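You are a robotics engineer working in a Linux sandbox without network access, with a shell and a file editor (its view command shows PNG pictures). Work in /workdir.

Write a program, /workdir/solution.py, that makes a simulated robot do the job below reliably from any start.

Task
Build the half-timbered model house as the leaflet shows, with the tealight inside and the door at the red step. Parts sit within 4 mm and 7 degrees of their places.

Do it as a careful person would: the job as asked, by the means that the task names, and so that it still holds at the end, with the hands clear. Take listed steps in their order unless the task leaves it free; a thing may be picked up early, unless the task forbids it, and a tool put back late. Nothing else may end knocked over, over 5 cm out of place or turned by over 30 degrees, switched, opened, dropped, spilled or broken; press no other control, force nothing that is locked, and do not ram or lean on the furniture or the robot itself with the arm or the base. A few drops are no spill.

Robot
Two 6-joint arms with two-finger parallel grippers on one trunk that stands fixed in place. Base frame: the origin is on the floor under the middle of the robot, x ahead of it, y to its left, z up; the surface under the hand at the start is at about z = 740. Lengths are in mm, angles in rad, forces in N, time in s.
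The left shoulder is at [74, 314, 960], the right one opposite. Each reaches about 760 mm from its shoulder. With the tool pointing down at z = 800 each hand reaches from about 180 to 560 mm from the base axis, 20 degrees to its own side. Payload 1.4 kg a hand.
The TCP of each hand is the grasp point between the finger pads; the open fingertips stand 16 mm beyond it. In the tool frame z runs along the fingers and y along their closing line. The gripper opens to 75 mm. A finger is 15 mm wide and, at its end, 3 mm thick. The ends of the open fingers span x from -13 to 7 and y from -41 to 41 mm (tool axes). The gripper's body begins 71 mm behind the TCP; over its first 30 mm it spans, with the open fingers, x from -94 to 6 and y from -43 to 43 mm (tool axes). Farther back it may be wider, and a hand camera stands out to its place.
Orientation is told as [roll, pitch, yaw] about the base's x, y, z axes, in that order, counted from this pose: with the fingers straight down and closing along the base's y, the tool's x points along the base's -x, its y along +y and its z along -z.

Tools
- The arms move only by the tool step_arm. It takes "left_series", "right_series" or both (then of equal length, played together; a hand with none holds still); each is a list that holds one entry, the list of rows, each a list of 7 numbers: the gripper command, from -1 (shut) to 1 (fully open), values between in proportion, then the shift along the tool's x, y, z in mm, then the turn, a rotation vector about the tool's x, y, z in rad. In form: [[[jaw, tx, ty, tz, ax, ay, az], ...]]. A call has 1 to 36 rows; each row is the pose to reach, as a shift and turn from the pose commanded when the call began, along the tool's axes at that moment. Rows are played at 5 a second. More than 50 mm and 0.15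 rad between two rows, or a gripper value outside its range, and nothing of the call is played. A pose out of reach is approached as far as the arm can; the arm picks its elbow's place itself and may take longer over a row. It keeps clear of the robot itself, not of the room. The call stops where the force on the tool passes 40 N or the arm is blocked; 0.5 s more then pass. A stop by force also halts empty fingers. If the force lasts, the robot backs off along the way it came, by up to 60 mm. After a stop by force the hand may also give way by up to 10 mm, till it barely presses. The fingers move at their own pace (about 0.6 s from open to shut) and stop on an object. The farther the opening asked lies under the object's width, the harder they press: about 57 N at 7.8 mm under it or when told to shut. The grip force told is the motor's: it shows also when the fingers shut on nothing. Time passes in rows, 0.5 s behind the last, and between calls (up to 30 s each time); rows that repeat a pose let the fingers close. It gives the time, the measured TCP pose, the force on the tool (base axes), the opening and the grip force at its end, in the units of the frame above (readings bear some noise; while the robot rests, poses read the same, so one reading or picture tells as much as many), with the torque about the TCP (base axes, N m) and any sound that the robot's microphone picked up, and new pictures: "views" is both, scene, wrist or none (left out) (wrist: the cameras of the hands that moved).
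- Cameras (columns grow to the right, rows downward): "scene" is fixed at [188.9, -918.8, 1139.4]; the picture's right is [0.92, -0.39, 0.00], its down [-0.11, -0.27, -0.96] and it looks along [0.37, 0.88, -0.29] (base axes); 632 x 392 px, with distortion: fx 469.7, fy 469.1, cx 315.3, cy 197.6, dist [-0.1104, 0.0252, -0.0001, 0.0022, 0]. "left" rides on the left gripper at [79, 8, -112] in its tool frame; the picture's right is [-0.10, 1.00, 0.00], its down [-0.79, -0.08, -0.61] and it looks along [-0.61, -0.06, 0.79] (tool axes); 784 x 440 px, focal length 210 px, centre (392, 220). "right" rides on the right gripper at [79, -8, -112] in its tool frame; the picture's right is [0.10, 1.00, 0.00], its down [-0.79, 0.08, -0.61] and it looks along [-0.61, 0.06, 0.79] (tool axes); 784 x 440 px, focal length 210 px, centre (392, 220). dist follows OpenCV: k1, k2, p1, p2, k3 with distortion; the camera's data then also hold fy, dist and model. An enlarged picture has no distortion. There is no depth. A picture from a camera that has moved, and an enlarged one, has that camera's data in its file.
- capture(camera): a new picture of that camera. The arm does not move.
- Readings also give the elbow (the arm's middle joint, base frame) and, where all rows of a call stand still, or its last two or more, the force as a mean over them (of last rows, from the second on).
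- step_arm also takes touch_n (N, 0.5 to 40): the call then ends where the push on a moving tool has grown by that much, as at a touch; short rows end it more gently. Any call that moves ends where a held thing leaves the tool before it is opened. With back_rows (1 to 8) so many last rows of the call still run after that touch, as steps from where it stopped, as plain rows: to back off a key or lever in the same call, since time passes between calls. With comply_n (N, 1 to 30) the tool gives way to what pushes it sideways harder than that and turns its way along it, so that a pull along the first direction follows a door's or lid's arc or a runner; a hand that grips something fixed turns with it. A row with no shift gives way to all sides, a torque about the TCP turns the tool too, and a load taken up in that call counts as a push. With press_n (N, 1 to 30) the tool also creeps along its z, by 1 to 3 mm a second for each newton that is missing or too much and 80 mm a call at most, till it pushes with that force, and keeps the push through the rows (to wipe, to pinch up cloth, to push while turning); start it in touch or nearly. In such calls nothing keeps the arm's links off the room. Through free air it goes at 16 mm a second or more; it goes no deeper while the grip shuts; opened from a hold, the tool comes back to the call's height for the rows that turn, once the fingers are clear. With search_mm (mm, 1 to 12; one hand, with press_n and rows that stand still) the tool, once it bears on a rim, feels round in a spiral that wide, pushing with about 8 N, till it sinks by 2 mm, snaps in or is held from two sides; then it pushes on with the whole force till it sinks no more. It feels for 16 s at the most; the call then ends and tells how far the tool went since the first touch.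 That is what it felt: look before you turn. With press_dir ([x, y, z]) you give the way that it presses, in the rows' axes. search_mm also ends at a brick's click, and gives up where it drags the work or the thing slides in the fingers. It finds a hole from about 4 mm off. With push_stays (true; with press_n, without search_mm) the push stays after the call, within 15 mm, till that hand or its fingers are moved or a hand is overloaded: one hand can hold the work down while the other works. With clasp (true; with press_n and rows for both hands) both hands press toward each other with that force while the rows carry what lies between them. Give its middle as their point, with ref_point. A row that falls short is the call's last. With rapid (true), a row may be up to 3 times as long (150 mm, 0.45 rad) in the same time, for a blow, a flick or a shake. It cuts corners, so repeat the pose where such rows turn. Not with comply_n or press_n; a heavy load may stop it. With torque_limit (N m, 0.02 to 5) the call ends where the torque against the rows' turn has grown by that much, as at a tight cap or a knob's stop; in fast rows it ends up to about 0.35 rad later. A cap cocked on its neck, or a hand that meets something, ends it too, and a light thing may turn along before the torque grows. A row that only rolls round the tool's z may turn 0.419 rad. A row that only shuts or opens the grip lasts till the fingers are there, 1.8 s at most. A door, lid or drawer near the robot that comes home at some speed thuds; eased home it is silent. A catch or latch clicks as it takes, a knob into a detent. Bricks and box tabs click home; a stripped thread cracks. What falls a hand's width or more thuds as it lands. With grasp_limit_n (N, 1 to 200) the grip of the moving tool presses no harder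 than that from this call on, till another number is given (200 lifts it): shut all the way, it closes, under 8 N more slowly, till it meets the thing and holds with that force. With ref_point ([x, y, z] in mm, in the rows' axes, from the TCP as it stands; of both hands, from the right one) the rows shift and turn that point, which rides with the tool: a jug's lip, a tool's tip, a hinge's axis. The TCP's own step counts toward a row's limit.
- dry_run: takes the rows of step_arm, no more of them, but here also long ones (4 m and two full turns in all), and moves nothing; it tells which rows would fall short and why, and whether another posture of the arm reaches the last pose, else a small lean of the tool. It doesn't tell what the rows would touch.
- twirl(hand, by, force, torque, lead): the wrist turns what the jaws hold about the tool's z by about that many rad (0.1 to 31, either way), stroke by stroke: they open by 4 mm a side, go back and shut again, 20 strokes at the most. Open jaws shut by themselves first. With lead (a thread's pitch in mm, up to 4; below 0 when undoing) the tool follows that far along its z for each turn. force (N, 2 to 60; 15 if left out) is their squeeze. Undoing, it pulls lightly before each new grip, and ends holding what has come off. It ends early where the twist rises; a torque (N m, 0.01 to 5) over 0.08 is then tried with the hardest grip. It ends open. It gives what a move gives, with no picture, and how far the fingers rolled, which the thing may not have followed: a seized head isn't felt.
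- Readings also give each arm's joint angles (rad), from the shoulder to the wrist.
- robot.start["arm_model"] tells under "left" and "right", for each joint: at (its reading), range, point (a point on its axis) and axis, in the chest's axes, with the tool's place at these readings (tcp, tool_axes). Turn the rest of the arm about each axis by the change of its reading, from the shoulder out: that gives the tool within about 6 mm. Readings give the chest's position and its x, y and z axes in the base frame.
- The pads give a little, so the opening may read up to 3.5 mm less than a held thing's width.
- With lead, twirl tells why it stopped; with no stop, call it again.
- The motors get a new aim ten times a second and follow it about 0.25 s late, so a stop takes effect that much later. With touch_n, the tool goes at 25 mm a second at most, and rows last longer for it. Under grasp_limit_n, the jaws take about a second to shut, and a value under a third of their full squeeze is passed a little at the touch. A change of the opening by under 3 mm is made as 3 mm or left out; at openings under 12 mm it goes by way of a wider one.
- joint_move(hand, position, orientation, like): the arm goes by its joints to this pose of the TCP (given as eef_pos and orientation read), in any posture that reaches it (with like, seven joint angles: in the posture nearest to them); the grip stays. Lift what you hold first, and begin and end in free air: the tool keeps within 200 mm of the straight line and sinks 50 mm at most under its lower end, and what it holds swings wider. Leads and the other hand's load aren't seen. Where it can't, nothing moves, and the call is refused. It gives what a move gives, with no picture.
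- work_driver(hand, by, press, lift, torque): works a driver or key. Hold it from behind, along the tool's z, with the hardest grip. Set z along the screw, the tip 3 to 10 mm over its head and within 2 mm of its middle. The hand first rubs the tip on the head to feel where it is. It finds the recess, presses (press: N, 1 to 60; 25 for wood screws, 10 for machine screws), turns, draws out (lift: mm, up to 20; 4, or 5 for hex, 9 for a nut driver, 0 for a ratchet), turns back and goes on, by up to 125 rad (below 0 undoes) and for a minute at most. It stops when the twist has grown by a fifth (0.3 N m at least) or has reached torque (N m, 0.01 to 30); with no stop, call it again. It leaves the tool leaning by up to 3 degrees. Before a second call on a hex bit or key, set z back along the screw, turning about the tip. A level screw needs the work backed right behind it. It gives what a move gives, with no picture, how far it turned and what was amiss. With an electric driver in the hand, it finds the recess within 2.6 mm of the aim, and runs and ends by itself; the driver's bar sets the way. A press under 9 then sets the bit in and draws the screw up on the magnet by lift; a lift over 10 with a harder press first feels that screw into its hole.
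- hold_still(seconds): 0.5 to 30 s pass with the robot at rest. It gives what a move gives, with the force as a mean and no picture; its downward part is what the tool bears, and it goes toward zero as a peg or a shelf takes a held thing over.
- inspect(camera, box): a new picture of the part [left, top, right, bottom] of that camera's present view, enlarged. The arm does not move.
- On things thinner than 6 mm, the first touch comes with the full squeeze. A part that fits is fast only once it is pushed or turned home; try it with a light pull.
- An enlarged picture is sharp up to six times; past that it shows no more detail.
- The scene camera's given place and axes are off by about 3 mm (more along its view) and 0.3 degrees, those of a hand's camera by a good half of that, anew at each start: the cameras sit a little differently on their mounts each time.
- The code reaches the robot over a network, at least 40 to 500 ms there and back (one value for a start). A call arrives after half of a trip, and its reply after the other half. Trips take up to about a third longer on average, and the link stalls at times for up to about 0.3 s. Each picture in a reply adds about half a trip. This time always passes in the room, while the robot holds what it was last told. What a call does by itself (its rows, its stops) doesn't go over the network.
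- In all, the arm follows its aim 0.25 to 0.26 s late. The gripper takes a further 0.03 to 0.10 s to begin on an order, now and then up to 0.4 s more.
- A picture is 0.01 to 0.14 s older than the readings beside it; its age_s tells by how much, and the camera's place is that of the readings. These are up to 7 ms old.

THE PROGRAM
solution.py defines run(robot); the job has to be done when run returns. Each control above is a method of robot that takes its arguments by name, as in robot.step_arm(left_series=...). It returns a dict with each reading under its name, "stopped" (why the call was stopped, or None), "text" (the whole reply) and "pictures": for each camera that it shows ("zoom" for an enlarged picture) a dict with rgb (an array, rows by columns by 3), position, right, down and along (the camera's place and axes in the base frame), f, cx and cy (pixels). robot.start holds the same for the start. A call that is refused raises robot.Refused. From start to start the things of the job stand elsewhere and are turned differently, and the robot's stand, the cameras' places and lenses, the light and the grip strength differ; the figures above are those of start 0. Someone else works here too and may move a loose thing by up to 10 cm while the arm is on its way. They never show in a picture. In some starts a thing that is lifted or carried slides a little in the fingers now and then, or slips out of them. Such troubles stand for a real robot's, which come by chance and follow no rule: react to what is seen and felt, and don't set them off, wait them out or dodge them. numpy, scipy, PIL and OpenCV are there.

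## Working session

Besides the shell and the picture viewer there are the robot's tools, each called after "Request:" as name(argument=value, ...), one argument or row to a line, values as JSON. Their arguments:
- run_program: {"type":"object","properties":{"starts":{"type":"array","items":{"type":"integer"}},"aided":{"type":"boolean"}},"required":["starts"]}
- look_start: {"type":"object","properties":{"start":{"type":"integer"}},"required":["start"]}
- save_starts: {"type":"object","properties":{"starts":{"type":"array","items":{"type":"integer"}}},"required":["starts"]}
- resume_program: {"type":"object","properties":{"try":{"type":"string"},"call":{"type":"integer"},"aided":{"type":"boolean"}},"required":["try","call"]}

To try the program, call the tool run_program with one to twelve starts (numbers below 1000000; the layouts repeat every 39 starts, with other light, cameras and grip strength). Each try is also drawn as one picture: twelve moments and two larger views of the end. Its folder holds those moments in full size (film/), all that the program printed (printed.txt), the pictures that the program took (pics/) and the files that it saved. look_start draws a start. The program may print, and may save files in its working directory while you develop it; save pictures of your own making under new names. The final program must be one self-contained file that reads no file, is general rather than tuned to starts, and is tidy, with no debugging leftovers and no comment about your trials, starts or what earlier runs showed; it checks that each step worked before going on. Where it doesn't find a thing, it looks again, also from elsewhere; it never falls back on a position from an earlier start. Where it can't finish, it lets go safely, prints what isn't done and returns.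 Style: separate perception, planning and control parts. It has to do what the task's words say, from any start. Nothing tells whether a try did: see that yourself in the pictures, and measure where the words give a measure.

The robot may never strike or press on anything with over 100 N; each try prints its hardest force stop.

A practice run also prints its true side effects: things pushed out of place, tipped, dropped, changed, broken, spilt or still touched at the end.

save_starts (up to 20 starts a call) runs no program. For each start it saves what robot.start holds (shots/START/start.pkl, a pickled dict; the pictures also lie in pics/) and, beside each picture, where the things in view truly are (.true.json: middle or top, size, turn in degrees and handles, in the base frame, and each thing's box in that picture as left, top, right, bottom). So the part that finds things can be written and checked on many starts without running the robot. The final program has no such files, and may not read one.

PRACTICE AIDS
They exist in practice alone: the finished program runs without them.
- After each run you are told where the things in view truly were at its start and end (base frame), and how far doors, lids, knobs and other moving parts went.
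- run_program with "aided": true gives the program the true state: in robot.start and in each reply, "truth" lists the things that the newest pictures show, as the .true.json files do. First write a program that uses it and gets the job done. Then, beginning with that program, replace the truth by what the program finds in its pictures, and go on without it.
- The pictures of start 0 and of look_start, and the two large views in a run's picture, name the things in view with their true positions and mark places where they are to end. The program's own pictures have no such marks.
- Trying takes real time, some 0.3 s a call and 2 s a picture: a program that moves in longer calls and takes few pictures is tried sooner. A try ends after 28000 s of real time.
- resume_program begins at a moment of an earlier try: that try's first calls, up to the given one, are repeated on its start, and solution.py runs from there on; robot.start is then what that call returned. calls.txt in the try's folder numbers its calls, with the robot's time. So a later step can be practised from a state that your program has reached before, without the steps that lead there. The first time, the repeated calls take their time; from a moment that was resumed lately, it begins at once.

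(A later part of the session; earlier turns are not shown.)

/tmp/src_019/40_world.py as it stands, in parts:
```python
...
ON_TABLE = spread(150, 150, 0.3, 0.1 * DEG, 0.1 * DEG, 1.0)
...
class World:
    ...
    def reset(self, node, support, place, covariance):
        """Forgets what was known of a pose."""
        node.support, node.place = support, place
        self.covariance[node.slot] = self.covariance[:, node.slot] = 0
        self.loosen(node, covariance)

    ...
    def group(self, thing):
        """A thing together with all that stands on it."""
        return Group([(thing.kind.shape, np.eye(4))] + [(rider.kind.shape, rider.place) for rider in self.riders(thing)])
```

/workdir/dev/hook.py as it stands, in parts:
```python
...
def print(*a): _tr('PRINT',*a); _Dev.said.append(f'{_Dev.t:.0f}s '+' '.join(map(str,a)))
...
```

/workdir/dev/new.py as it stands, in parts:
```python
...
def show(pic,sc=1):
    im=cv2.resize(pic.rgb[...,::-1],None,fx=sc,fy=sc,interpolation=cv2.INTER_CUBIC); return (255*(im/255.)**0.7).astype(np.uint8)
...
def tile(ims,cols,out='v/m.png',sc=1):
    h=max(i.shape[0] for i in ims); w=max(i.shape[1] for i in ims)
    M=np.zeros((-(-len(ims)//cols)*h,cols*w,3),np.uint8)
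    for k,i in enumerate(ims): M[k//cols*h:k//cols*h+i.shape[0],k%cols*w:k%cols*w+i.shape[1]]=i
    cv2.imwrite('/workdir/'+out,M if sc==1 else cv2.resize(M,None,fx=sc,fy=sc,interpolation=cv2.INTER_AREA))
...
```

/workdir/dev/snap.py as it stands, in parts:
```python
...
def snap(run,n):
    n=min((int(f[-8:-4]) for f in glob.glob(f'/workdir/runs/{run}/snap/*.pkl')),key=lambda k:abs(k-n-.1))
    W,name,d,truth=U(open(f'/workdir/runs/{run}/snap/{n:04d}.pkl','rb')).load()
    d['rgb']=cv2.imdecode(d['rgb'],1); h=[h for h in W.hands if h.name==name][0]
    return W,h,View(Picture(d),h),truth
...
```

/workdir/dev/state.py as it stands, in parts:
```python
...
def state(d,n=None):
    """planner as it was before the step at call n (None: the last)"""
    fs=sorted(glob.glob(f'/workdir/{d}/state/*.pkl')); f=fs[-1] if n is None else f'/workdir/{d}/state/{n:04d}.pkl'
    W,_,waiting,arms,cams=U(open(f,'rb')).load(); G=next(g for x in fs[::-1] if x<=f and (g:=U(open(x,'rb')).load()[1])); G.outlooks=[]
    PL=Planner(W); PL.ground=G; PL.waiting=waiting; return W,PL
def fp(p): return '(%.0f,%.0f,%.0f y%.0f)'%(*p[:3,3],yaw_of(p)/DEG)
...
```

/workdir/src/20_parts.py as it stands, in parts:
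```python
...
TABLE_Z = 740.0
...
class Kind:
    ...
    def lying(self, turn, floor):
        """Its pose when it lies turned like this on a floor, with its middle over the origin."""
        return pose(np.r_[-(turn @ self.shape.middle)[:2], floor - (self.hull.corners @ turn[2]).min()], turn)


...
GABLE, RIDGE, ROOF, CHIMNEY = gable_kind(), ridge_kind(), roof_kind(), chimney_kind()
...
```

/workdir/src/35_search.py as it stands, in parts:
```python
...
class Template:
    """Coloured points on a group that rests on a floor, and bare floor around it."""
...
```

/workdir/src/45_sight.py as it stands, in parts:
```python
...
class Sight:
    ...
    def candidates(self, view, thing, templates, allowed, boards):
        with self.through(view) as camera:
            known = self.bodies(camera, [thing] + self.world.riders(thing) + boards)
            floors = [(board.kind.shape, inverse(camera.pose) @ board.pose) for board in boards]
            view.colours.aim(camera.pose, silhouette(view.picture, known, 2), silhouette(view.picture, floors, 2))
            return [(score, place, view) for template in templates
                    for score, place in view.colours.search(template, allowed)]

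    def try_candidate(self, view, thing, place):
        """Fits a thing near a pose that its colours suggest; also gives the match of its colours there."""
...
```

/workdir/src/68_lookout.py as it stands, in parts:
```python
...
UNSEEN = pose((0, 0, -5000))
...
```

```bash
cd /workdir && cat src/80_job.py && cat src/70_skills.py
```

```text
# ======================================================================
# The job: the leaflet's steps in their order, and what to do when one goes wrong
# ======================================================================

MOST_SITE_STEPS, MOST_STROKES = 16, 8
MOST_STEPS, MOST_SETBACKS = 30, 10  # for one part


class Job:
    def __init__(self, robot):
        self.crew = Crew(robot)
        self.world, self.planner = self.crew.world, self.crew.planner
        self.lookout = Lookout(self.crew)
        self.builder = Builder(self.crew, self.lookout)
        self.plinth, self.setbacks = self.world.things[0], 0
        self.goals = [(kind, Goal(self.plinth, place, kind.depth, True)) for step in LEAFLET for kind, place in step]

    def open_goals(self):
        filled = [(thing.kind, thing.seat.place) for thing in self.world.things if thing.built]
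        return [(kind, goal) for kind, goal in self.goals
                if not any(other is kind and gap(place, goal.place)[0] < 1 for other, place in filled)]

    def attempt(self, step, *arguments):
        """Does a step; after trouble, finds out where things are."""
        lost = None
        try:
            return step(*arguments)
        except Trouble as trouble:
            print(f"Setback: {trouble}.")
            self.setbacks += 1
            if isinstance(trouble, Missing):
                lost = trouble.thing
        for hand in self.world.hands:
            if self.crew.held(hand) and not self.builder.has_grip(hand):
                lost = self.crew.held(hand)
        return lost and self.attempt(self.lookout.search, lost)

    def carry_out(self, move):
        if isinstance(move, Shove):
            self.builder.shove(move)
        elif isinstance(move, Raking):
            self.builder.take(move.post, move.taking)
            for _ in range(MOST_STROKES):
                if not (shove := plan_fetch(self.planner, move.thing, Pusher(move.taking.hand, move.post.kind, move.post.place))):
                    break
                self.builder.shove(shove)
                self.builder.check_grip(move.taking.hand)
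        else:
            self.builder.take(move.thing, move.taking)
            self.builder.set_down(move.thing, move.setting)

    def put_away(self, goals=()):
        """Sets down a part that is still in a hand: at one of the goals, or else on a rest. Tells whether there was one."""
        for hand in self.world.hands:
            if thing := self.crew.held(hand):
                standing = self.planner.standing()
                choices = [[each for kind, goal in goals if kind is thing.kind for each in goal.variants(kind)],
                           self.planner.rests_for(thing, standing),
                           *(self.planner.table_rests(thing.kind, standing, turn) for turn in (*thing.kind.falls, np.eye(3)))]
                settings = (self.planner.setting_for(hand, thing, each) for each in choices[np.clip(thing.fumbles - 2, 0, 2):])
                if not (setting := next(filter(None, settings), None)):
                    raise Trouble(f"there is no way to set the {thing.kind.name} down")
                self.builder.set_down(thing, setting)
                return True
        return False

    def bring_plinth_nearer(self):
        """Does the next move toward a site where the arms reach the whole house; tells whether it is there."""
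        if not self.plinth.known:
            raise Missing(self.plinth)
        if self.put_away():
            return False
        move, site = plan_site(self.planner, self.plinth)
        self.crew.choose_waiting(site)
        if move:
            self.carry_out(move)
        return move is None

    def advance(self, kind, goals):
        """Does the next move toward having a part of this kind built in."""
        if self.put_away([(kind, goal) for goal in goals]):
            return
        things = [thing for thing in self.world.things if thing.kind is kind and not thing.built]
        for thing in [self.plinth] + things:
            if not thing.known:
                raise Missing(base_of(thing))
        if not (move := plan_move(self.planner, things, goals)):
            raise Trouble(f"there is no way to build the {kind.name} in")
        self.carry_out(move)

    def build(self):
        for _ in range(MOST_SITE_STEPS):
            if self.attempt(self.bring_plinth_nearer):
                break
        steps, least = 0, np.inf
        while left := self.open_goals():
            if len(left) < least:
                steps, self.setbacks, least = 0, 0, len(left)
            if steps >= MOST_STEPS or self.setbacks >= MOST_SETBACKS:
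                break
            kind, steps = left[0][0], steps + 1
            self.attempt(self.advance, kind, [goal for each, goal in left if each is kind])

    def finish(self):
        for _ in range(4):
            self.attempt(self.put_away)
        for hand in self.world.hands:
            self.attempt(self.crew.step_aside, hand)
        left = self.open_goals()
        print("Not built in: " + ", ".join(kind.name for kind, _ in left) + "." if left else "The house is built.")


def run(robot):
    cv2.setNumThreads(1)
    job = Job(robot)
    job.lookout.survey()
    job.build()
    job.finish()
# ======================================================================
# Control: shoving a thing, taking a part, and setting it into its place
# ======================================================================

GENTLE_GRIP, FULL_GRIP = 15, 200
DABS = 15
DAB_DEPTH = 3.8
MOST_TRIM = np.array([2.5, 2.5, 0.03])


class Insertion:
    """Lowers a held part into its seat, dabbing until it finds the way in."""

    def __init__(self, crew, hand, thing, goal):
        self.world, self.arm, self.thing, self.goal = crew.world, crew.arms[hand], thing, goal
        self.way_in = np.r_[ENTRY_SHIFTS.get(thing.kind, (0, 0)), 0.0] if goal.final else np.zeros(3)
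        self.aside, self.trim = self.way_in, np.zeros(3)  # in x, y and yaw: where it aims, and what the arm needs on top
        self.lag = 2.3  # so far the part stays over its command on the way down
        self.misses, self.rng = 0, crew.rng

    @property
    def offset(self):
        return inverse(self.world.seat_pose(self.thing.kind, self.goal)) @ self.thing.pose

    @property
    def height(self):
        return self.offset[2, 3]

    @property
    def foot(self):
        return apply(self.thing.place, (0, 0, self.thing.kind.hull.low[2]))

    def tool_at(self, height):
        x, y, yaw = self.aside + self.trim
        return self.world.seat_pose(self.thing.kind, self.goal) @ flat_pose(x, y, height, yaw) @ inverse(self.thing.place)

    def hover(self, height, **options):
        self.arm.settle(self.tool_at(height), self.foot, **options)

    def lower(self, heights, force=0.0):
        forces = np.outer(np.linspace(0, force, len(heights)), -self.goal.pose[:3, 2])
        self.arm.press([self.tool_at(height - self.lag) for height in heights], forces, self.foot)
        self.world.loosen(self.thing, between_pads(self.thing, 0.3, 0.4 * DEG))
        for touched in self.world.carriers(self.thing.kind):
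            self.world.loosen(touched, spread(0.15, 0.15, 0, 0.15 * DEG, 0.15 * DEG, 0.1 * DEG))
        self.world.loosen(self.goal.support, sliding(self.goal.support, 0.2, 0.1 * DEG))

    def is_past(self, rim):
        return self.height < rim - 1.3

    def is_astray(self):
        return abs(self.offset[0, 3]) > SIDE_PLAY.get(self.thing.kind, np.inf)

    def aim_anew(self, rim):
        """Learns from a dab that met the rim, and aims a little elsewhere."""
        self.misses += 1
        miss = np.r_[self.offset[:2, 3], yaw_of(self.offset)] - self.aside
        self.trim = np.clip(self.trim - 0.4 * np.clip(miss, -MOST_TRIM, MOST_TRIM), -MOST_TRIM, MOST_TRIM)
        self.aside = self.way_in + self.rng.uniform(-1, 1, 3) * (1, 1, 0.008) * min(0.3 * (self.misses - 1), 2.2)
        self.lag = min(self.lag + 0.7 * max(self.height - rim - 0.8, 0), 5.5)

    def dab(self, rim):
        """Comes down lightly on a rim; tells whether the part went past it."""
        top, bottom = np.clip(self.height, rim, rim + 2) + 3 + self.lag, max(rim - DAB_DEPTH, -1.0)
        self.lower(np.r_[top, top, top, np.linspace(top, bottom, 9)[1:], bottom, bottom])
        return self.is_past(rim)

    def sink(self):
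        """Follows the guides down; tells whether the part is near enough home to be let go."""
        stride, force = 5.0, 0.0
        while self.height > 1.5 and force < 4 and not self.is_astray():
            before = self.height
            self.lower(np.linspace(before, max(before - stride, -1.0), 7)[1:], force)
            if self.height < before - min(0.3 * stride, 0.5 * before):
                stride = 16.0
            elif self.height > self.goal.depth - 3:
                return False
            else:
                stride, force = 5.0, force + 1.5
        if self.height > min(0.35 * self.goal.depth + 0.6, 7) or self.is_astray():
            return False
        self.aside = self.aside - 1.2 * self.way_in
        self.lower(np.linspace(self.height, -1.0, 6), 0.7)
        return True


class Builder:
    def __init__(self, crew, lookout):
        self.crew, self.lookout, self.world, self.arms = crew, lookout, crew.world, crew.arms
        self.gripped = 0.0  # the opening at which the fingers last met a part

    def check_place(self, hand, thing, must_show):
        before = thing.pose
        there = self.lookout.locate(hand, thing)
        if there is False or must_show and not there:
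            raise Missing(base_of(thing))
        distance, angle = offset_between(thing.kind, thing.pose, before)
        if distance > 14 or angle > 10 * DEG:
            raise Trouble(f"the {base_of(thing).kind.name} stands elsewhere now")

    def reach_for(self, hand, thing, station, approach):
        """Brings the tool to a pose that is given in a thing's frame."""
        arm, way = self.arms[hand], approach.corners[-1]
        self.crew.make_way_for(hand)
        self.crew.go_to(hand, joints_for(shifted(thing.pose @ station, way), hand.side), approach.opening)
        self.check_place(hand, thing, True)
        above = shifted(thing.pose @ station, way)
        with self.crew.way_out(hand, above):
            arm.glide(above, shifted(thing.pose @ station, unit(way) * 6))
            self.check_place(hand, thing, False)
            arm.settle(thing.pose @ station, within=2.0, tries=2)

    def shove(self, shove):
        """Pushes a thing over the table with the shut fingers, and looks where it has got to."""
        hand, thing, arm = shove.hand, shove.thing, self.arms[shove.hand]
        self.reach_for(hand, thing, shifted(shove.tools[0], 5 * UP), shove.approach)
        first = thing.pose
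        tools = first @ shove.tools
        with contextlib.suppress(Trouble):
            arm.push(tools, shove.tip, 0.6 * thing.kind.weight, min(0.6 * thing.kind.weight, 1.5))
        arm.relax()
        start, end, tip = (apply(tool, shove.tip) for tool in (tools[0], tools[-1], hand.pose))
        share = np.clip((tip - start) @ (end - start) / ((end - start) @ (end - start)), 0, 1.3)
        self.world.reset(thing, None, first @ blend(np.eye(4), shove.path[-1], share), sliding(thing, 4, 4 * DEG, 0.3))
        apart = shifted(hand.pose, 3 * UP + SHOVE_GAP * unit((tools[-2] - tools[-1])[:3, 3]))
        arm.glide(apart, shifted(apart, shove.retreat.corners[-1]))
        if not self.lookout.locate(hand, thing, (12, 14 * DEG)):
            self.lookout.search(thing)
        if gap(thing.pose, first)[0] < 0.2 * gap(shove.path[-1], np.eye(4))[0]:
            thing.futile.add((hand, shove.contact))

    def take(self, thing, taking):
        """Grips a part and lifts it into free air."""
        hand, arm = taking.hand, self.arms[taking.hand]
        thing.haunts, thing.fumbles = [Goal(thing.support, thing.place, guided_depth(thing))] * (thing.support is not None), 0
        self.reach_for(hand, thing, taking.station, taking.approach)
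        arm.set_jaw(0, grasp_limit_n=GENTLE_GRIP if thing.kind is TEALIGHT else FULL_GRIP)
        if not max(taking.width - 5.5, 1.0) < hand.opening < taking.width + 3:
            arm.set_jaw(taking.approach.opening)
            arm.glide(shifted(hand.pose, taking.approach.corners[-1]))
            self.world.loosen(base_of(thing), sliding(base_of(thing), 4, 4 * DEG))
            raise Missing(thing)
        if thing.support is not None:
            self.world.loosen(thing.support, sliding(thing.support, 1.0, 0.5 * DEG))
        self.world.hand_over(thing, hand)
        self.centre_in_hand(thing, taking)
        self.gripped = hand.opening
        lift = [shifted(hand.pose, corner) for corner in taking.lift.corners]
        with self.crew.way_out(hand, lift[-1]):
            arm.glide(*lift)
        self.check_grip(hand)

    def centre_in_hand(self, thing, taking):
        """The closing fingers have centred the part and set it square between them."""
        slack = gap(taking.grip, taking.station)[1] > 1e-3
        if slack:
            thing.place = inverse(taking.grip) @ taking.station @ thing.place
        self.world.loosen(thing, between_pads(thing, 2.5 if slack else 0.7, (4 if slack else 1) * DEG, 5, 5 * DEG))
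        information = np.linalg.inv(between_pads(thing, 300, 3, 0.3, 0.5 * DEG))
        self.world.absorb(thing, taking.hand, inverse(taking.grip), information)

    def has_grip(self, hand):
        return max(self.gripped - 5.0, 1.0) < hand.opening < self.gripped + 5.0

    def check_grip(self, hand):
        if not self.has_grip(hand):
            raise Trouble(f"the {self.crew.held(hand).kind.name} has left the fingers")

    def set_down(self, thing, setting):
        """Carries a held part to its goal and lets it go there."""
        hand, goal, arm = setting.hand, setting.goal, self.arms[setting.hand]
        thing.haunts, thing.fumbles = [goal] * (goal.support is not None) + thing.haunts[-1:], thing.fumbles + 1
        self.crew.make_way_for(hand)
        self.crew.go_to(hand, joints_for(shifted(goal.pose @ inverse(thing.place), setting.entry.corners[-1]), hand.side))
        self.check_grip(hand)
        if goal.final:
            self.crew.post_watcher(hand, thing, setting)
        self.lookout.sight_work(hand, thing, goal, False)
        if np.any(np.greater(gap(inverse(thing.place), setting.grip), (9, 7 * DEG))):
            raise Trouble(f"the {thing.kind.name} has shifted in the fingers")
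        with self.crew.way_out(hand, *(shifted(goal.pose @ inverse(thing.place), corner) for corner in setting.entry.corners)):
            if goal.support is None:
                self.lay_down(hand, goal.pose @ inverse(thing.place))
            else:
                self.insert(hand, thing, goal, setting.entry)
        arm.relax()
        arm.set_jaw(setting.retreat.opening)
        self.world.hand_over(thing, goal.support)
        arm.glide(shifted(hand.pose, setting.retreat.corners[-1]))
        if goal.support is None:
            level = rot_z(yaw_of(thing.pose @ inverse(goal.pose))) @ goal.pose[:3, :3]
            self.world.reset(thing, None, pose((*thing.pose[:2, 3], goal.pose[2, 3]), level), sliding(thing, 2, 2 * DEG, 0.3))
        else:
            self.lookout.confirm(hand, thing, goal)

    def lay_down(self, hand, tool):
        self.arms[hand].settle(shifted(tool, 2 * ENTRY_GAP * UP), tries=1)
        self.arms[hand].press(shifted(tool, np.outer(np.linspace(2, -3.3, 7), UP)), np.outer(np.linspace(0, 0.5, 7), -UP))

    def insert(self, hand, thing, goal, entry):
        insertion, rims = Insertion(self.crew, hand, thing, goal), [goal.depth]
        if goal.depth > 50 and np.hypot(*np.subtract(*entry.corners)[:2]) < 1:
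            rims = [*PEG_TOPS, goal.depth]
        elif goal.depth > 50:
            self.arms[hand].settle(shifted(insertion.tool_at(0), entry.corners[-1]), insertion.foot, 1.5)
        insertion.hover(rims[0] + 2 * ENTRY_GAP, tries=1)
        missed = None
        for _ in range(DABS + len(rims)):
            self.lookout.sight_work(hand, thing, goal, True)
            self.check_grip(hand)
            if missed is not None:
                insertion.aim_anew(missed)
            rim = next((each for each in rims if not insertion.is_past(each)), goal.depth)
            missed = None if insertion.dab(rim) else rim
            if missed is None and rim == goal.depth:
                if insertion.sink():
                    return
                missed = rim
                if insertion.height < rim - 6:
                    self.arms[hand].glide(insertion.tool_at(rim + ENTRY_GAP))
        raise Trouble(f"the {thing.kind.name} doesn't go into its place")
```

```bash
cd /workdir && cat dev/snap.py | head -30; cat > /tmp/t38.py <<'E'
exec(open('/workdir/dev/state.py').read())
import sys
for n in (3,6,8,10):
    W,h,v,tr=snap('017/38' if False else 'runs/017_start38',n)
    print(n,h.name,h.tint)
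E
python /tmp/t38.py 2>&1 | tail -n 20; tail -n 5 runs/017_start38/printed.txt; cat src/30_vision.py
```

```text
exec(open('/workdir/dev/plan.py').read().split("def lean")[0])
def snap(run,n):
    n=min((int(f[-8:-4]) for f in glob.glob(f'/workdir/runs/{run}/snap/*.pkl')),key=lambda k:abs(k-n-.1))
    W,name,d,truth=U(open(f'/workdir/runs/{run}/snap/{n:04d}.pkl','rb')).load()
    d['rgb']=cv2.imdecode(d['rgb'],1); h=[h for h in W.hands if h.name==name][0]
    return W,h,View(Picture(d),h),truth
def wire(im,v,W,things=None,col=(0,255,255),sc=1):
    S=Sight(W); cam=v.hand.camera
    for t in things or W.things:
        e=Edges(v.picture,Group([(t.kind.shape,np.eye(4))]),inverse(cam.pose)@t.pose,S.bodies(cam,[t])+[(TABLE_TOP,inverse(cam.pose))],900)
        for p in e.pixels: cv2.circle(im,tuple(int(a) for a in np.rint(((p+.5)*sc-.5)*8)),4,col,-1,cv2.LINE_AA,3)
    return im
if __name__=='__main__':
    ims=[]; run=sys.argv[1]
    for a in sys.argv[2:]:
        raw=a.endswith('r'); n=int(a.rstrip('r')); W,h,v,tr=snap(run,n); im=show(v.picture)
        if not raw: wire(im,v,W)
        cv2.putText(im,f'{n}',(5,20),0,.7,(255,255,255),2); ims.append(im)
    tile(ims,2)
Traceback (most recent call last):
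  File "/tmp/t38.py", line 4, in <module>
    W,h,v,tr=snap('017/38' if False else 'runs/017_start38',n)
             ~~~~^^^^^^^^^^^^^^^^^^^^^^^^^^^^^^^^^^^^^^^^^^^^^
  File "<string>", line 3, in snap
ValueError: min() iterable argument is empty
built 16 t 1629 pics 342 cpu 228  ridge beam isn't where it was. | 1497s ridge beam isn't where it was. | 1502s ridge beam isn't where it was. | 1511s ridge beam isn't where it was. | 1563s ridge beam isn't where it was. | 1616s ridge beam isn't where it was. | 1620s ridge beam isn't where it was. | 1629s Not built in: ridge beam, roof half, roof half, chimney.
# ======================================================================
# Perception: fitting a known shape to the edges in a picture
# ======================================================================

LOG_COLOURS = np.log(np.array(list(COLOURS.values()), float) + 10)


class Lens:
    """A pinhole camera; pixel coordinates count from the middle of the first pixel."""

    def __init__(self, f, centre, size):
        self.f, self.centre, self.size = f, centre, size

    def project(self, points):
        return self.f * points[..., :2] / np.maximum(points[..., 2:], 1e-3) + self.centre

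    def rays(self, pixels):
        return np.c_[(pixels - self.centre) / self.f, np.ones(len(pixels))]

    def shows(self, pixels, margin=3):
        u, v = pixels[..., 0], pixels[..., 1]
        return (u > margin) & (v > margin) & (u < self.size[0] - 1 - margin) & (v < self.size[1] - 1 - margin)


class Picture(Lens):
    def __init__(self, data):
        self.rgb = np.ascontiguousarray(data["rgb"])
        super().__init__(float(data["f"]), np.array([data["cx"], data["cy"]]) - 0.5, np.array(self.rgb.shape[1::-1]))
        axes = np.c_[data["right"], data["down"], data["along"]]
        self.told = pose(data["position"], Rotation.from_matrix(axes).as_matrix())
        self.light = cv2.GaussianBlur(self.rgb.astype(np.float32) + 10, (0, 0), 0.7)
        self.logs = np.log(self.light)


def sample(image, pixels):
    grid = np.ascontiguousarray(pixels, np.float32)
    return cv2.remap(image, grid, None, cv2.INTER_LINEAR, borderMode=cv2.BORDER_REPLICATE)


def cast_scene(scene, rays):
    """Depth and colour along camera rays, for shapes posed in the camera's frame."""
    depth = np.full(len(rays), np.inf)
    colour = np.full(len(rays), UNKNOWN)
    ways = unit(rays)
    for shape, place in scene:
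        middle = apply(place, shape.middle)
        near = np.flatnonzero(middle @ middle - np.maximum(ways @ middle, 0) ** 2 < shape.radius ** 2)
        if len(near):
            reach, hit = shape.cast(inverse(place)[:3, 3], rays[near] @ place[:3, :3])
            first = reach < depth[near]
            depth[near[first]], colour[near[first]] = reach[first], hit[first]
    return depth, colour


class Edges:
    """The edge points of a group that a picture should show, and what it shows beside them."""

    def __init__(self, picture, group, place, others, count=500):
        rows = group.outline
        sight = rows[:, :3] - inverse(place)[:3, 3]
        left, right = (sight * rows[:, 6:9]).sum(1) < 0, (sight * rows[:, 9:12]).sum(1) < 0
        sharp = (rows[:, 6:9] * rows[:, 9:12]).sum(1) < 0.85
        points = apply(place, rows[:, :3])
        keep = np.where(sharp, left | right, left ^ right) & (points[:, 2] > 25)
        keep &= picture.shows(picture.project(points))
        rows, points = rows[keep], points[keep]
        pixels = picture.project(points)
        along = picture.project(points + rows[:, 3:6] @ place[:3, :3].T * 0.1) - pixels
        lengths = np.linalg.norm(along, axis=1) * 10 * rows[:, 12]
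        self.pitch = max(3.0, lengths.sum() / (2 * count))
        keep = np.diff(np.floor(np.r_[0, np.cumsum(lengths)] / self.pitch)) > 0
        rows, points, pixels, along = rows[keep], points[keep], pixels[keep], unit(along[keep])
        normals = np.c_[-along[:, 1], along[:, 0]]

        beside = np.vstack([pixels, pixels - 1.5 * normals, pixels + 1.5 * normals])
        depth, colour = cast_scene(group.posed(place) + others, picture.rays(beside))
        depth, colour = depth.reshape(3, -1), colour.reshape(3, -1)
        before, after = (points[:, 2] / depth[1:] - 1) * picture.f
        printed = (colour[1] != colour[2]) & (np.abs(after - before) < 12)  # a print at a grazing angle tells nothing
        keep = (depth[0] > points[:, 2] - 0.4) & (printed | (np.abs(before + after) > 0.3))
        keep &= (colour[1:] != HAND).all(0)

        self.picture = picture
        self.rows, self.pixels, self.normals = rows[keep], pixels[keep], normals[keep]
        self.colours = colour[1:, keep]
        self.contrast = LOG_COLOURS[self.colours[1]] - LOG_COLOURS[self.colours[0]]
        self.contrast[(self.colours == UNKNOWN).any(0)] = 0
        points = points[keep]
        self.gradient = picture.f / points[:, 2:] * np.c_[
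            self.normals, -(self.normals * points[:, :2]).sum(1) / points[:, 2]] @ place[:3, :3]
        self.jacobian = np.c_[self.gradient, np.cross(self.rows[:, :3], self.gradient)]
        self.jacobian[:, 5] *= not group.round_about_z
        self.trust = np.clip(np.linalg.norm(self.contrast, axis=1) / 0.6, 0.35, 1.0)

    def evidence(self, reach, near=False):
        """How much the picture looks like each edge, from -reach to reach pixels across it."""
        steps = np.arange(-reach - 2, reach + 3)
        line = self.pixels[:, None] + steps[:, None] * self.normals[:, None]
        along = np.c_[self.normals[:, 1], -self.normals[:, 0]][:, None]
        profile = sum(sample(self.picture.light, line + k * along) for k in (-2.4, -1.2, 0, 1.2, 2.4))
        # A logarithm draws an edge toward its dark side, so an edge that is near gets one fixed scale.
        profile = profile / profile[:, reach - 2:reach + 7].mean(1, keepdims=True) if near else np.log(profile)
        change = profile[:, 2:] - profile[:, :-2]
        change = (change[:, :-2] + 2 * change[:, 1:-1] + change[:, 2:]) / 3

        # Shade changes brightness but not hue, so the two are judged apart.
        bright = change.mean(2)
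        hue = change - bright[..., None]
        want_bright = self.contrast.mean(1)
        want_hue = self.contrast - want_bright[:, None]
        hue_size = np.linalg.norm(want_hue, axis=1)[:, None]
        hue_match = np.einsum("nkc,nc->nk", hue, unit(want_hue))
        sure = np.clip(np.abs(want_bright) / 0.6, 0, 1)[:, None]
        signed = bright * np.where(want_bright < 0, -1, 1)[:, None]
        strength = np.maximum(signed, -signed * (1 - sure))
        by_hue = np.clip(hue_size / 0.25, 0, 1)
        strength = np.maximum(strength * (1 - 0.6 * by_hue) + 2.5 * by_hue * hue_match, 0)
        strength *= self.picture.shows(line[:, 2:-2], 1)
        return strength


def find_peaks(strength, most=4):
    """The strongest local maxima of each row: sub-pixel offsets from its middle, and merits."""
    a, b, c = strength[:, :-2], strength[:, 1:-1], strength[:, 2:]
    height = np.where((b > a) & (b >= c), b, 0)
    order = np.argsort(-height, axis=1)[:, :most]
    a, b, c, height = (np.take_along_axis(v, order, 1) for v in (a, b, c, height))
    offset = order + 1 - strength.shape[1] // 2 + 0.5 * (a - c) / np.minimum(a - 2 * b + c, -1e-6)
    merit = height ** 2 / (height ** 2 + 0.07 ** 2) * np.sqrt(height / (height[:, :1] + 1e-6))
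    return np.where(height > 0, offset, 1e3), merit


def search_twist(edges, covariance, mean, rng):
    """The small motion that lays the most edges on the picture's, by a narrowing random search."""
    root = np.linalg.cholesky(covariance + 1e-12 * np.eye(6))
    sway = np.linalg.norm(edges.jacobian @ root, axis=1)
    reach = int(np.clip(3 * np.percentile(sway, 90) + 4, 6, 90))
    strength = edges.evidence(reach)
    crest = strength >= cv2.dilate(strength, np.ones((1, 5), np.uint8))
    merit = np.where(crest, strength ** 2 / (strength ** 2 + 0.1 ** 2), 0) * edges.trust[:, None]
    pick = np.arange(0, len(merit), max(1, len(merit) // 220))
    merit, effect, start = merit[pick], edges.jacobian[pick] @ root, edges.jacobian[pick] @ mean
    sizes, axes = np.linalg.eigh(effect.T @ effect / len(pick))
    steps = np.arange(merit.shape[1])
    tries = rng.normal(size=(2500, 6)) * 1.15
    tries[0] = 0
    blur = max(1.2, np.median(sway) / 3.5)
    while True:
        field = np.zeros((len(merit), len(steps) + 2))
        for k in range(-int(2.5 * blur), int(2.5 * blur) + 1):
            moved = merit[:, np.clip(steps + k, 0, len(steps) - 1)]
            field[:, 1:-1] = np.maximum(field[:, 1:-1], moved * np.exp(-0.5 * (k / blur) ** 2))
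        for _ in range(2):
            at = np.clip(np.rint(tries @ effect.T + start).astype(int) + reach + 1, 0, len(steps) + 1)
            score = field[np.arange(len(pick)), at].mean(1) - 0.004 * (tries ** 2).sum(1)
            best = tries[np.argsort(-score)[:60]]
            jitter = np.minimum(0.6 * blur / np.sqrt(np.maximum(sizes, 1e-9)), 0.45)
            tries = np.vstack([best, np.repeat(best, 14, 0) + rng.normal(size=(840, 6)) * jitter @ axes.T])
        if blur <= 1.2:
            return mean + root @ best[0]
        blur = max(1.2, blur / 1.8)


class Fit:
    """A shape's pose in the camera's frame, with what the edges alone tell of it."""

    def __init__(self, place, edges=None, information=None, pull=None, quality=0.0):
        self.place, self.edges, self.quality = place, edges, quality
        self.information, self.pull = information, pull  # for a twist in the shape's frame
        self.count = 0 if edges is None else len(edges.pixels)


def fit_edges(picture, group, guess, covariance, others, start=None):
    """Refines a guessed pose in the camera's frame, where the others may hide parts of the group."""
    rng = np.random.default_rng(0)
    prior = np.linalg.inv(covariance + np.diag([1e-6] * 3 + [1e-10] * 3))
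    place = guess if start is None else start

    for stage in range(2 if start is None else 0):
        edges = Edges(picture, group, place, others)
        if len(edges.pixels) < 12:
            return Fit(guess)
        room = covariance
        if stage:
            room = np.linalg.inv(prior + edges.jacobian.T @ edges.jacobian / len(edges.pixels) / 12)
        place = place @ twist_pose(search_twist(edges, room, np.zeros(6), rng))

    for widths in ((2.5, 1.8, 1.3), (1.3, 1.0, 0.8), (0.8, 0.8, 0.8)):
        edges = Edges(picture, group, place, others)
        if len(edges.pixels) < 12:
            return Fit(guess)
        offsets, merits = find_peaks(edges.evidence(7, True))
        drift = pose_twist(inverse(guess) @ place)
        twist = np.zeros(6)
        for width in widths:
            miss = offsets - (edges.jacobian @ twist)[:, None]
            odds = merits * np.exp(-0.5 * (miss / width) ** 2)
            share = odds / (odds.sum(1, keepdims=True) + 0.12)
            weight = edges.trust * min(1.0, edges.pitch / 12) / max(0.5, width * 0.6) ** 2
            information = edges.jacobian.T @ (edges.jacobian * (weight * share.sum(1))[:, None])
            pull = edges.jacobian.T @ (weight * (share * offsets).sum(1))
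            twist = np.linalg.solve(information + prior, pull - prior @ drift)
        place = place @ twist_pose(twist)
    edges.miss, edges.match = (share * miss).sum(1) / (share.sum(1) + 1e-9), share.sum(1)
    edges.found = (merits * np.exp(-0.5 * (miss / 1.2) ** 2)).max(1)
    quality = float(edges.found @ edges.trust / edges.trust.sum())
    return Fit(place, edges, information, pull - information @ twist, quality)
```

```bash
cd /workdir && cat > /tmp/t38.py <<'E'
exec(open('/workdir/dev/state.py').read())
import sys
W,PL=state('runs/017_start38',29)
print([(t.kind.name,fp(t.pose)) for t in W.things if t.support is None])
ims=[]
for n in (3,6,8,10):
    W0,h0,v,tr=snap('017_start38',n)
    h=[x for x in W.hands if x.name==h0.name][0]
    v.hand=h
    print(n,h.name,h.tint)
    t=[t for t in W.things if t.kind is CHIMNEY][0]
    S=Sight(W)
    tpl=[Template(W.group(t),CHIMNEY.lying(np.eye(3),TABLE_Z),2*np.pi/len(CHIMNEY.turns))]
    c=S.candidates(v,t,tpl,in_work_area,[])
    for sc,pl,_ in c[:4]:
        f=S.try_candidate(v,t,pl); print('  ',round(sc,2),fp(pl),round(f.quality,2),f.count)
    W.reset(t,None,UNSEEN,ON_TABLE)
    ims.append(show(v.picture))
    print([ (x['name'] if isinstance(x,dict) else x) for x in tr][:20] if tr else None)
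tile(ims,2)
E
python /tmp/t38.py 2>&1 | tail -n 40; grep -n "CHIMNEY" src/20_parts.py
```

```text
[('plinth', '(421,107,740 y-108)'), ('panel rack', '(491,364,740 y-89)'), ('post rack', '(347,564,740 y-6)'), ('timber frame', '(304,-153,740 y-179)'), ('roof half', '(582,-154,745 y-97)'), ('roof half', '(664,354,745 y-92)'), ('gable', '(568,-378,740 y-1)'), ('gable', '(708,-209,740 y159)'), ('ridge beam', '(679,84,746 y82)'), ('chimney', '(0,0,-5000 y0)'), ('tealight', '(602,173,740 y-16)')]
3 left [-0.16 -0.22  4.52]
   0.41 (569,621,740 y-115) 0.36 71
   0.4 (570,619,740 y-74) 0.46 68
   0.38 (567,619,740 y-140) 0.43 66
   0.38 (564,621,740 y-95) 0.32 71
['house plinth', 'electric tealight', 'corner post', 'corner post', 'corner post', 'corner post', 'wall post', 'wall post', 'door panel', 'window panel', 'plaster panel', 'plaster panel', 'brick panel', 'brick panel', 'timber frame', 'house gable']
6 right [-0.13 -0.21  4.65]
   0.64 (419,-516,740 y155) 0.14 84
   0.63 (407,-516,740 y156) 0.14 84
   0.63 (448,-517,740 y157) 0.15 76
   0.63 (431,-517,740 y155) 0.13 80
['house plinth', 'electric tealight', 'corner post', 'corner post', 'corner post', 'corner post', 'wall post', 'wall post', 'door panel', 'window panel', 'plaster panel', 'plaster panel', 'brick panel', 'brick panel', 'timber frame', 'house gable']
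8 left [-0.16 -0.22  4.52]
   0.61 (949,346,740 y4) 0.23 38
   0.6 (947,358,740 y5) 0.26 29
   0.56 (948,413,740 y-170) 0.18 29
   0.54 (945,401,740 y9) 0.18 36
['house plinth', 'electric tealight', 'corner post', 'corner post', 'corner post', 'corner post', 'wall post', 'wall post', 'door panel', 'window panel', 'plaster panel', 'plaster panel', 'brick panel', 'brick panel', 'timber frame', 'house gable']
10 right [-0.13 -0.21  4.65]
   0.64 (474,-518,740 y157) 0.16 108
   0.61 (492,-518,740 y160) 0.16 103
   0.6 (461,-515,740 y125) 0.07 102
   0.6 (483,-514,740 y167) 0.17 105
['house plinth', 'electric tealight', 'corner post', 'corner post', 'corner post', 'corner post', 'wall post', 'wall post', 'door panel', 'window panel', 'plaster panel', 'plaster panel', 'brick panel', 'brick panel', 'timber frame', 'house gable']
19:CHIMNEY_Z = RIDGE_Z + 22.0
194:GABLE, RIDGE, ROOF, CHIMNEY = gable_kind(), ridge_kind(), roof_kind(), chimney_kind()
232:    CHIMNEY: (RIDGE, [(-4, 0, 28), (4, 0, 28)]),
251:    [(CHIMNEY, pose((0, 0, CHIMNEY_Z)))],
```

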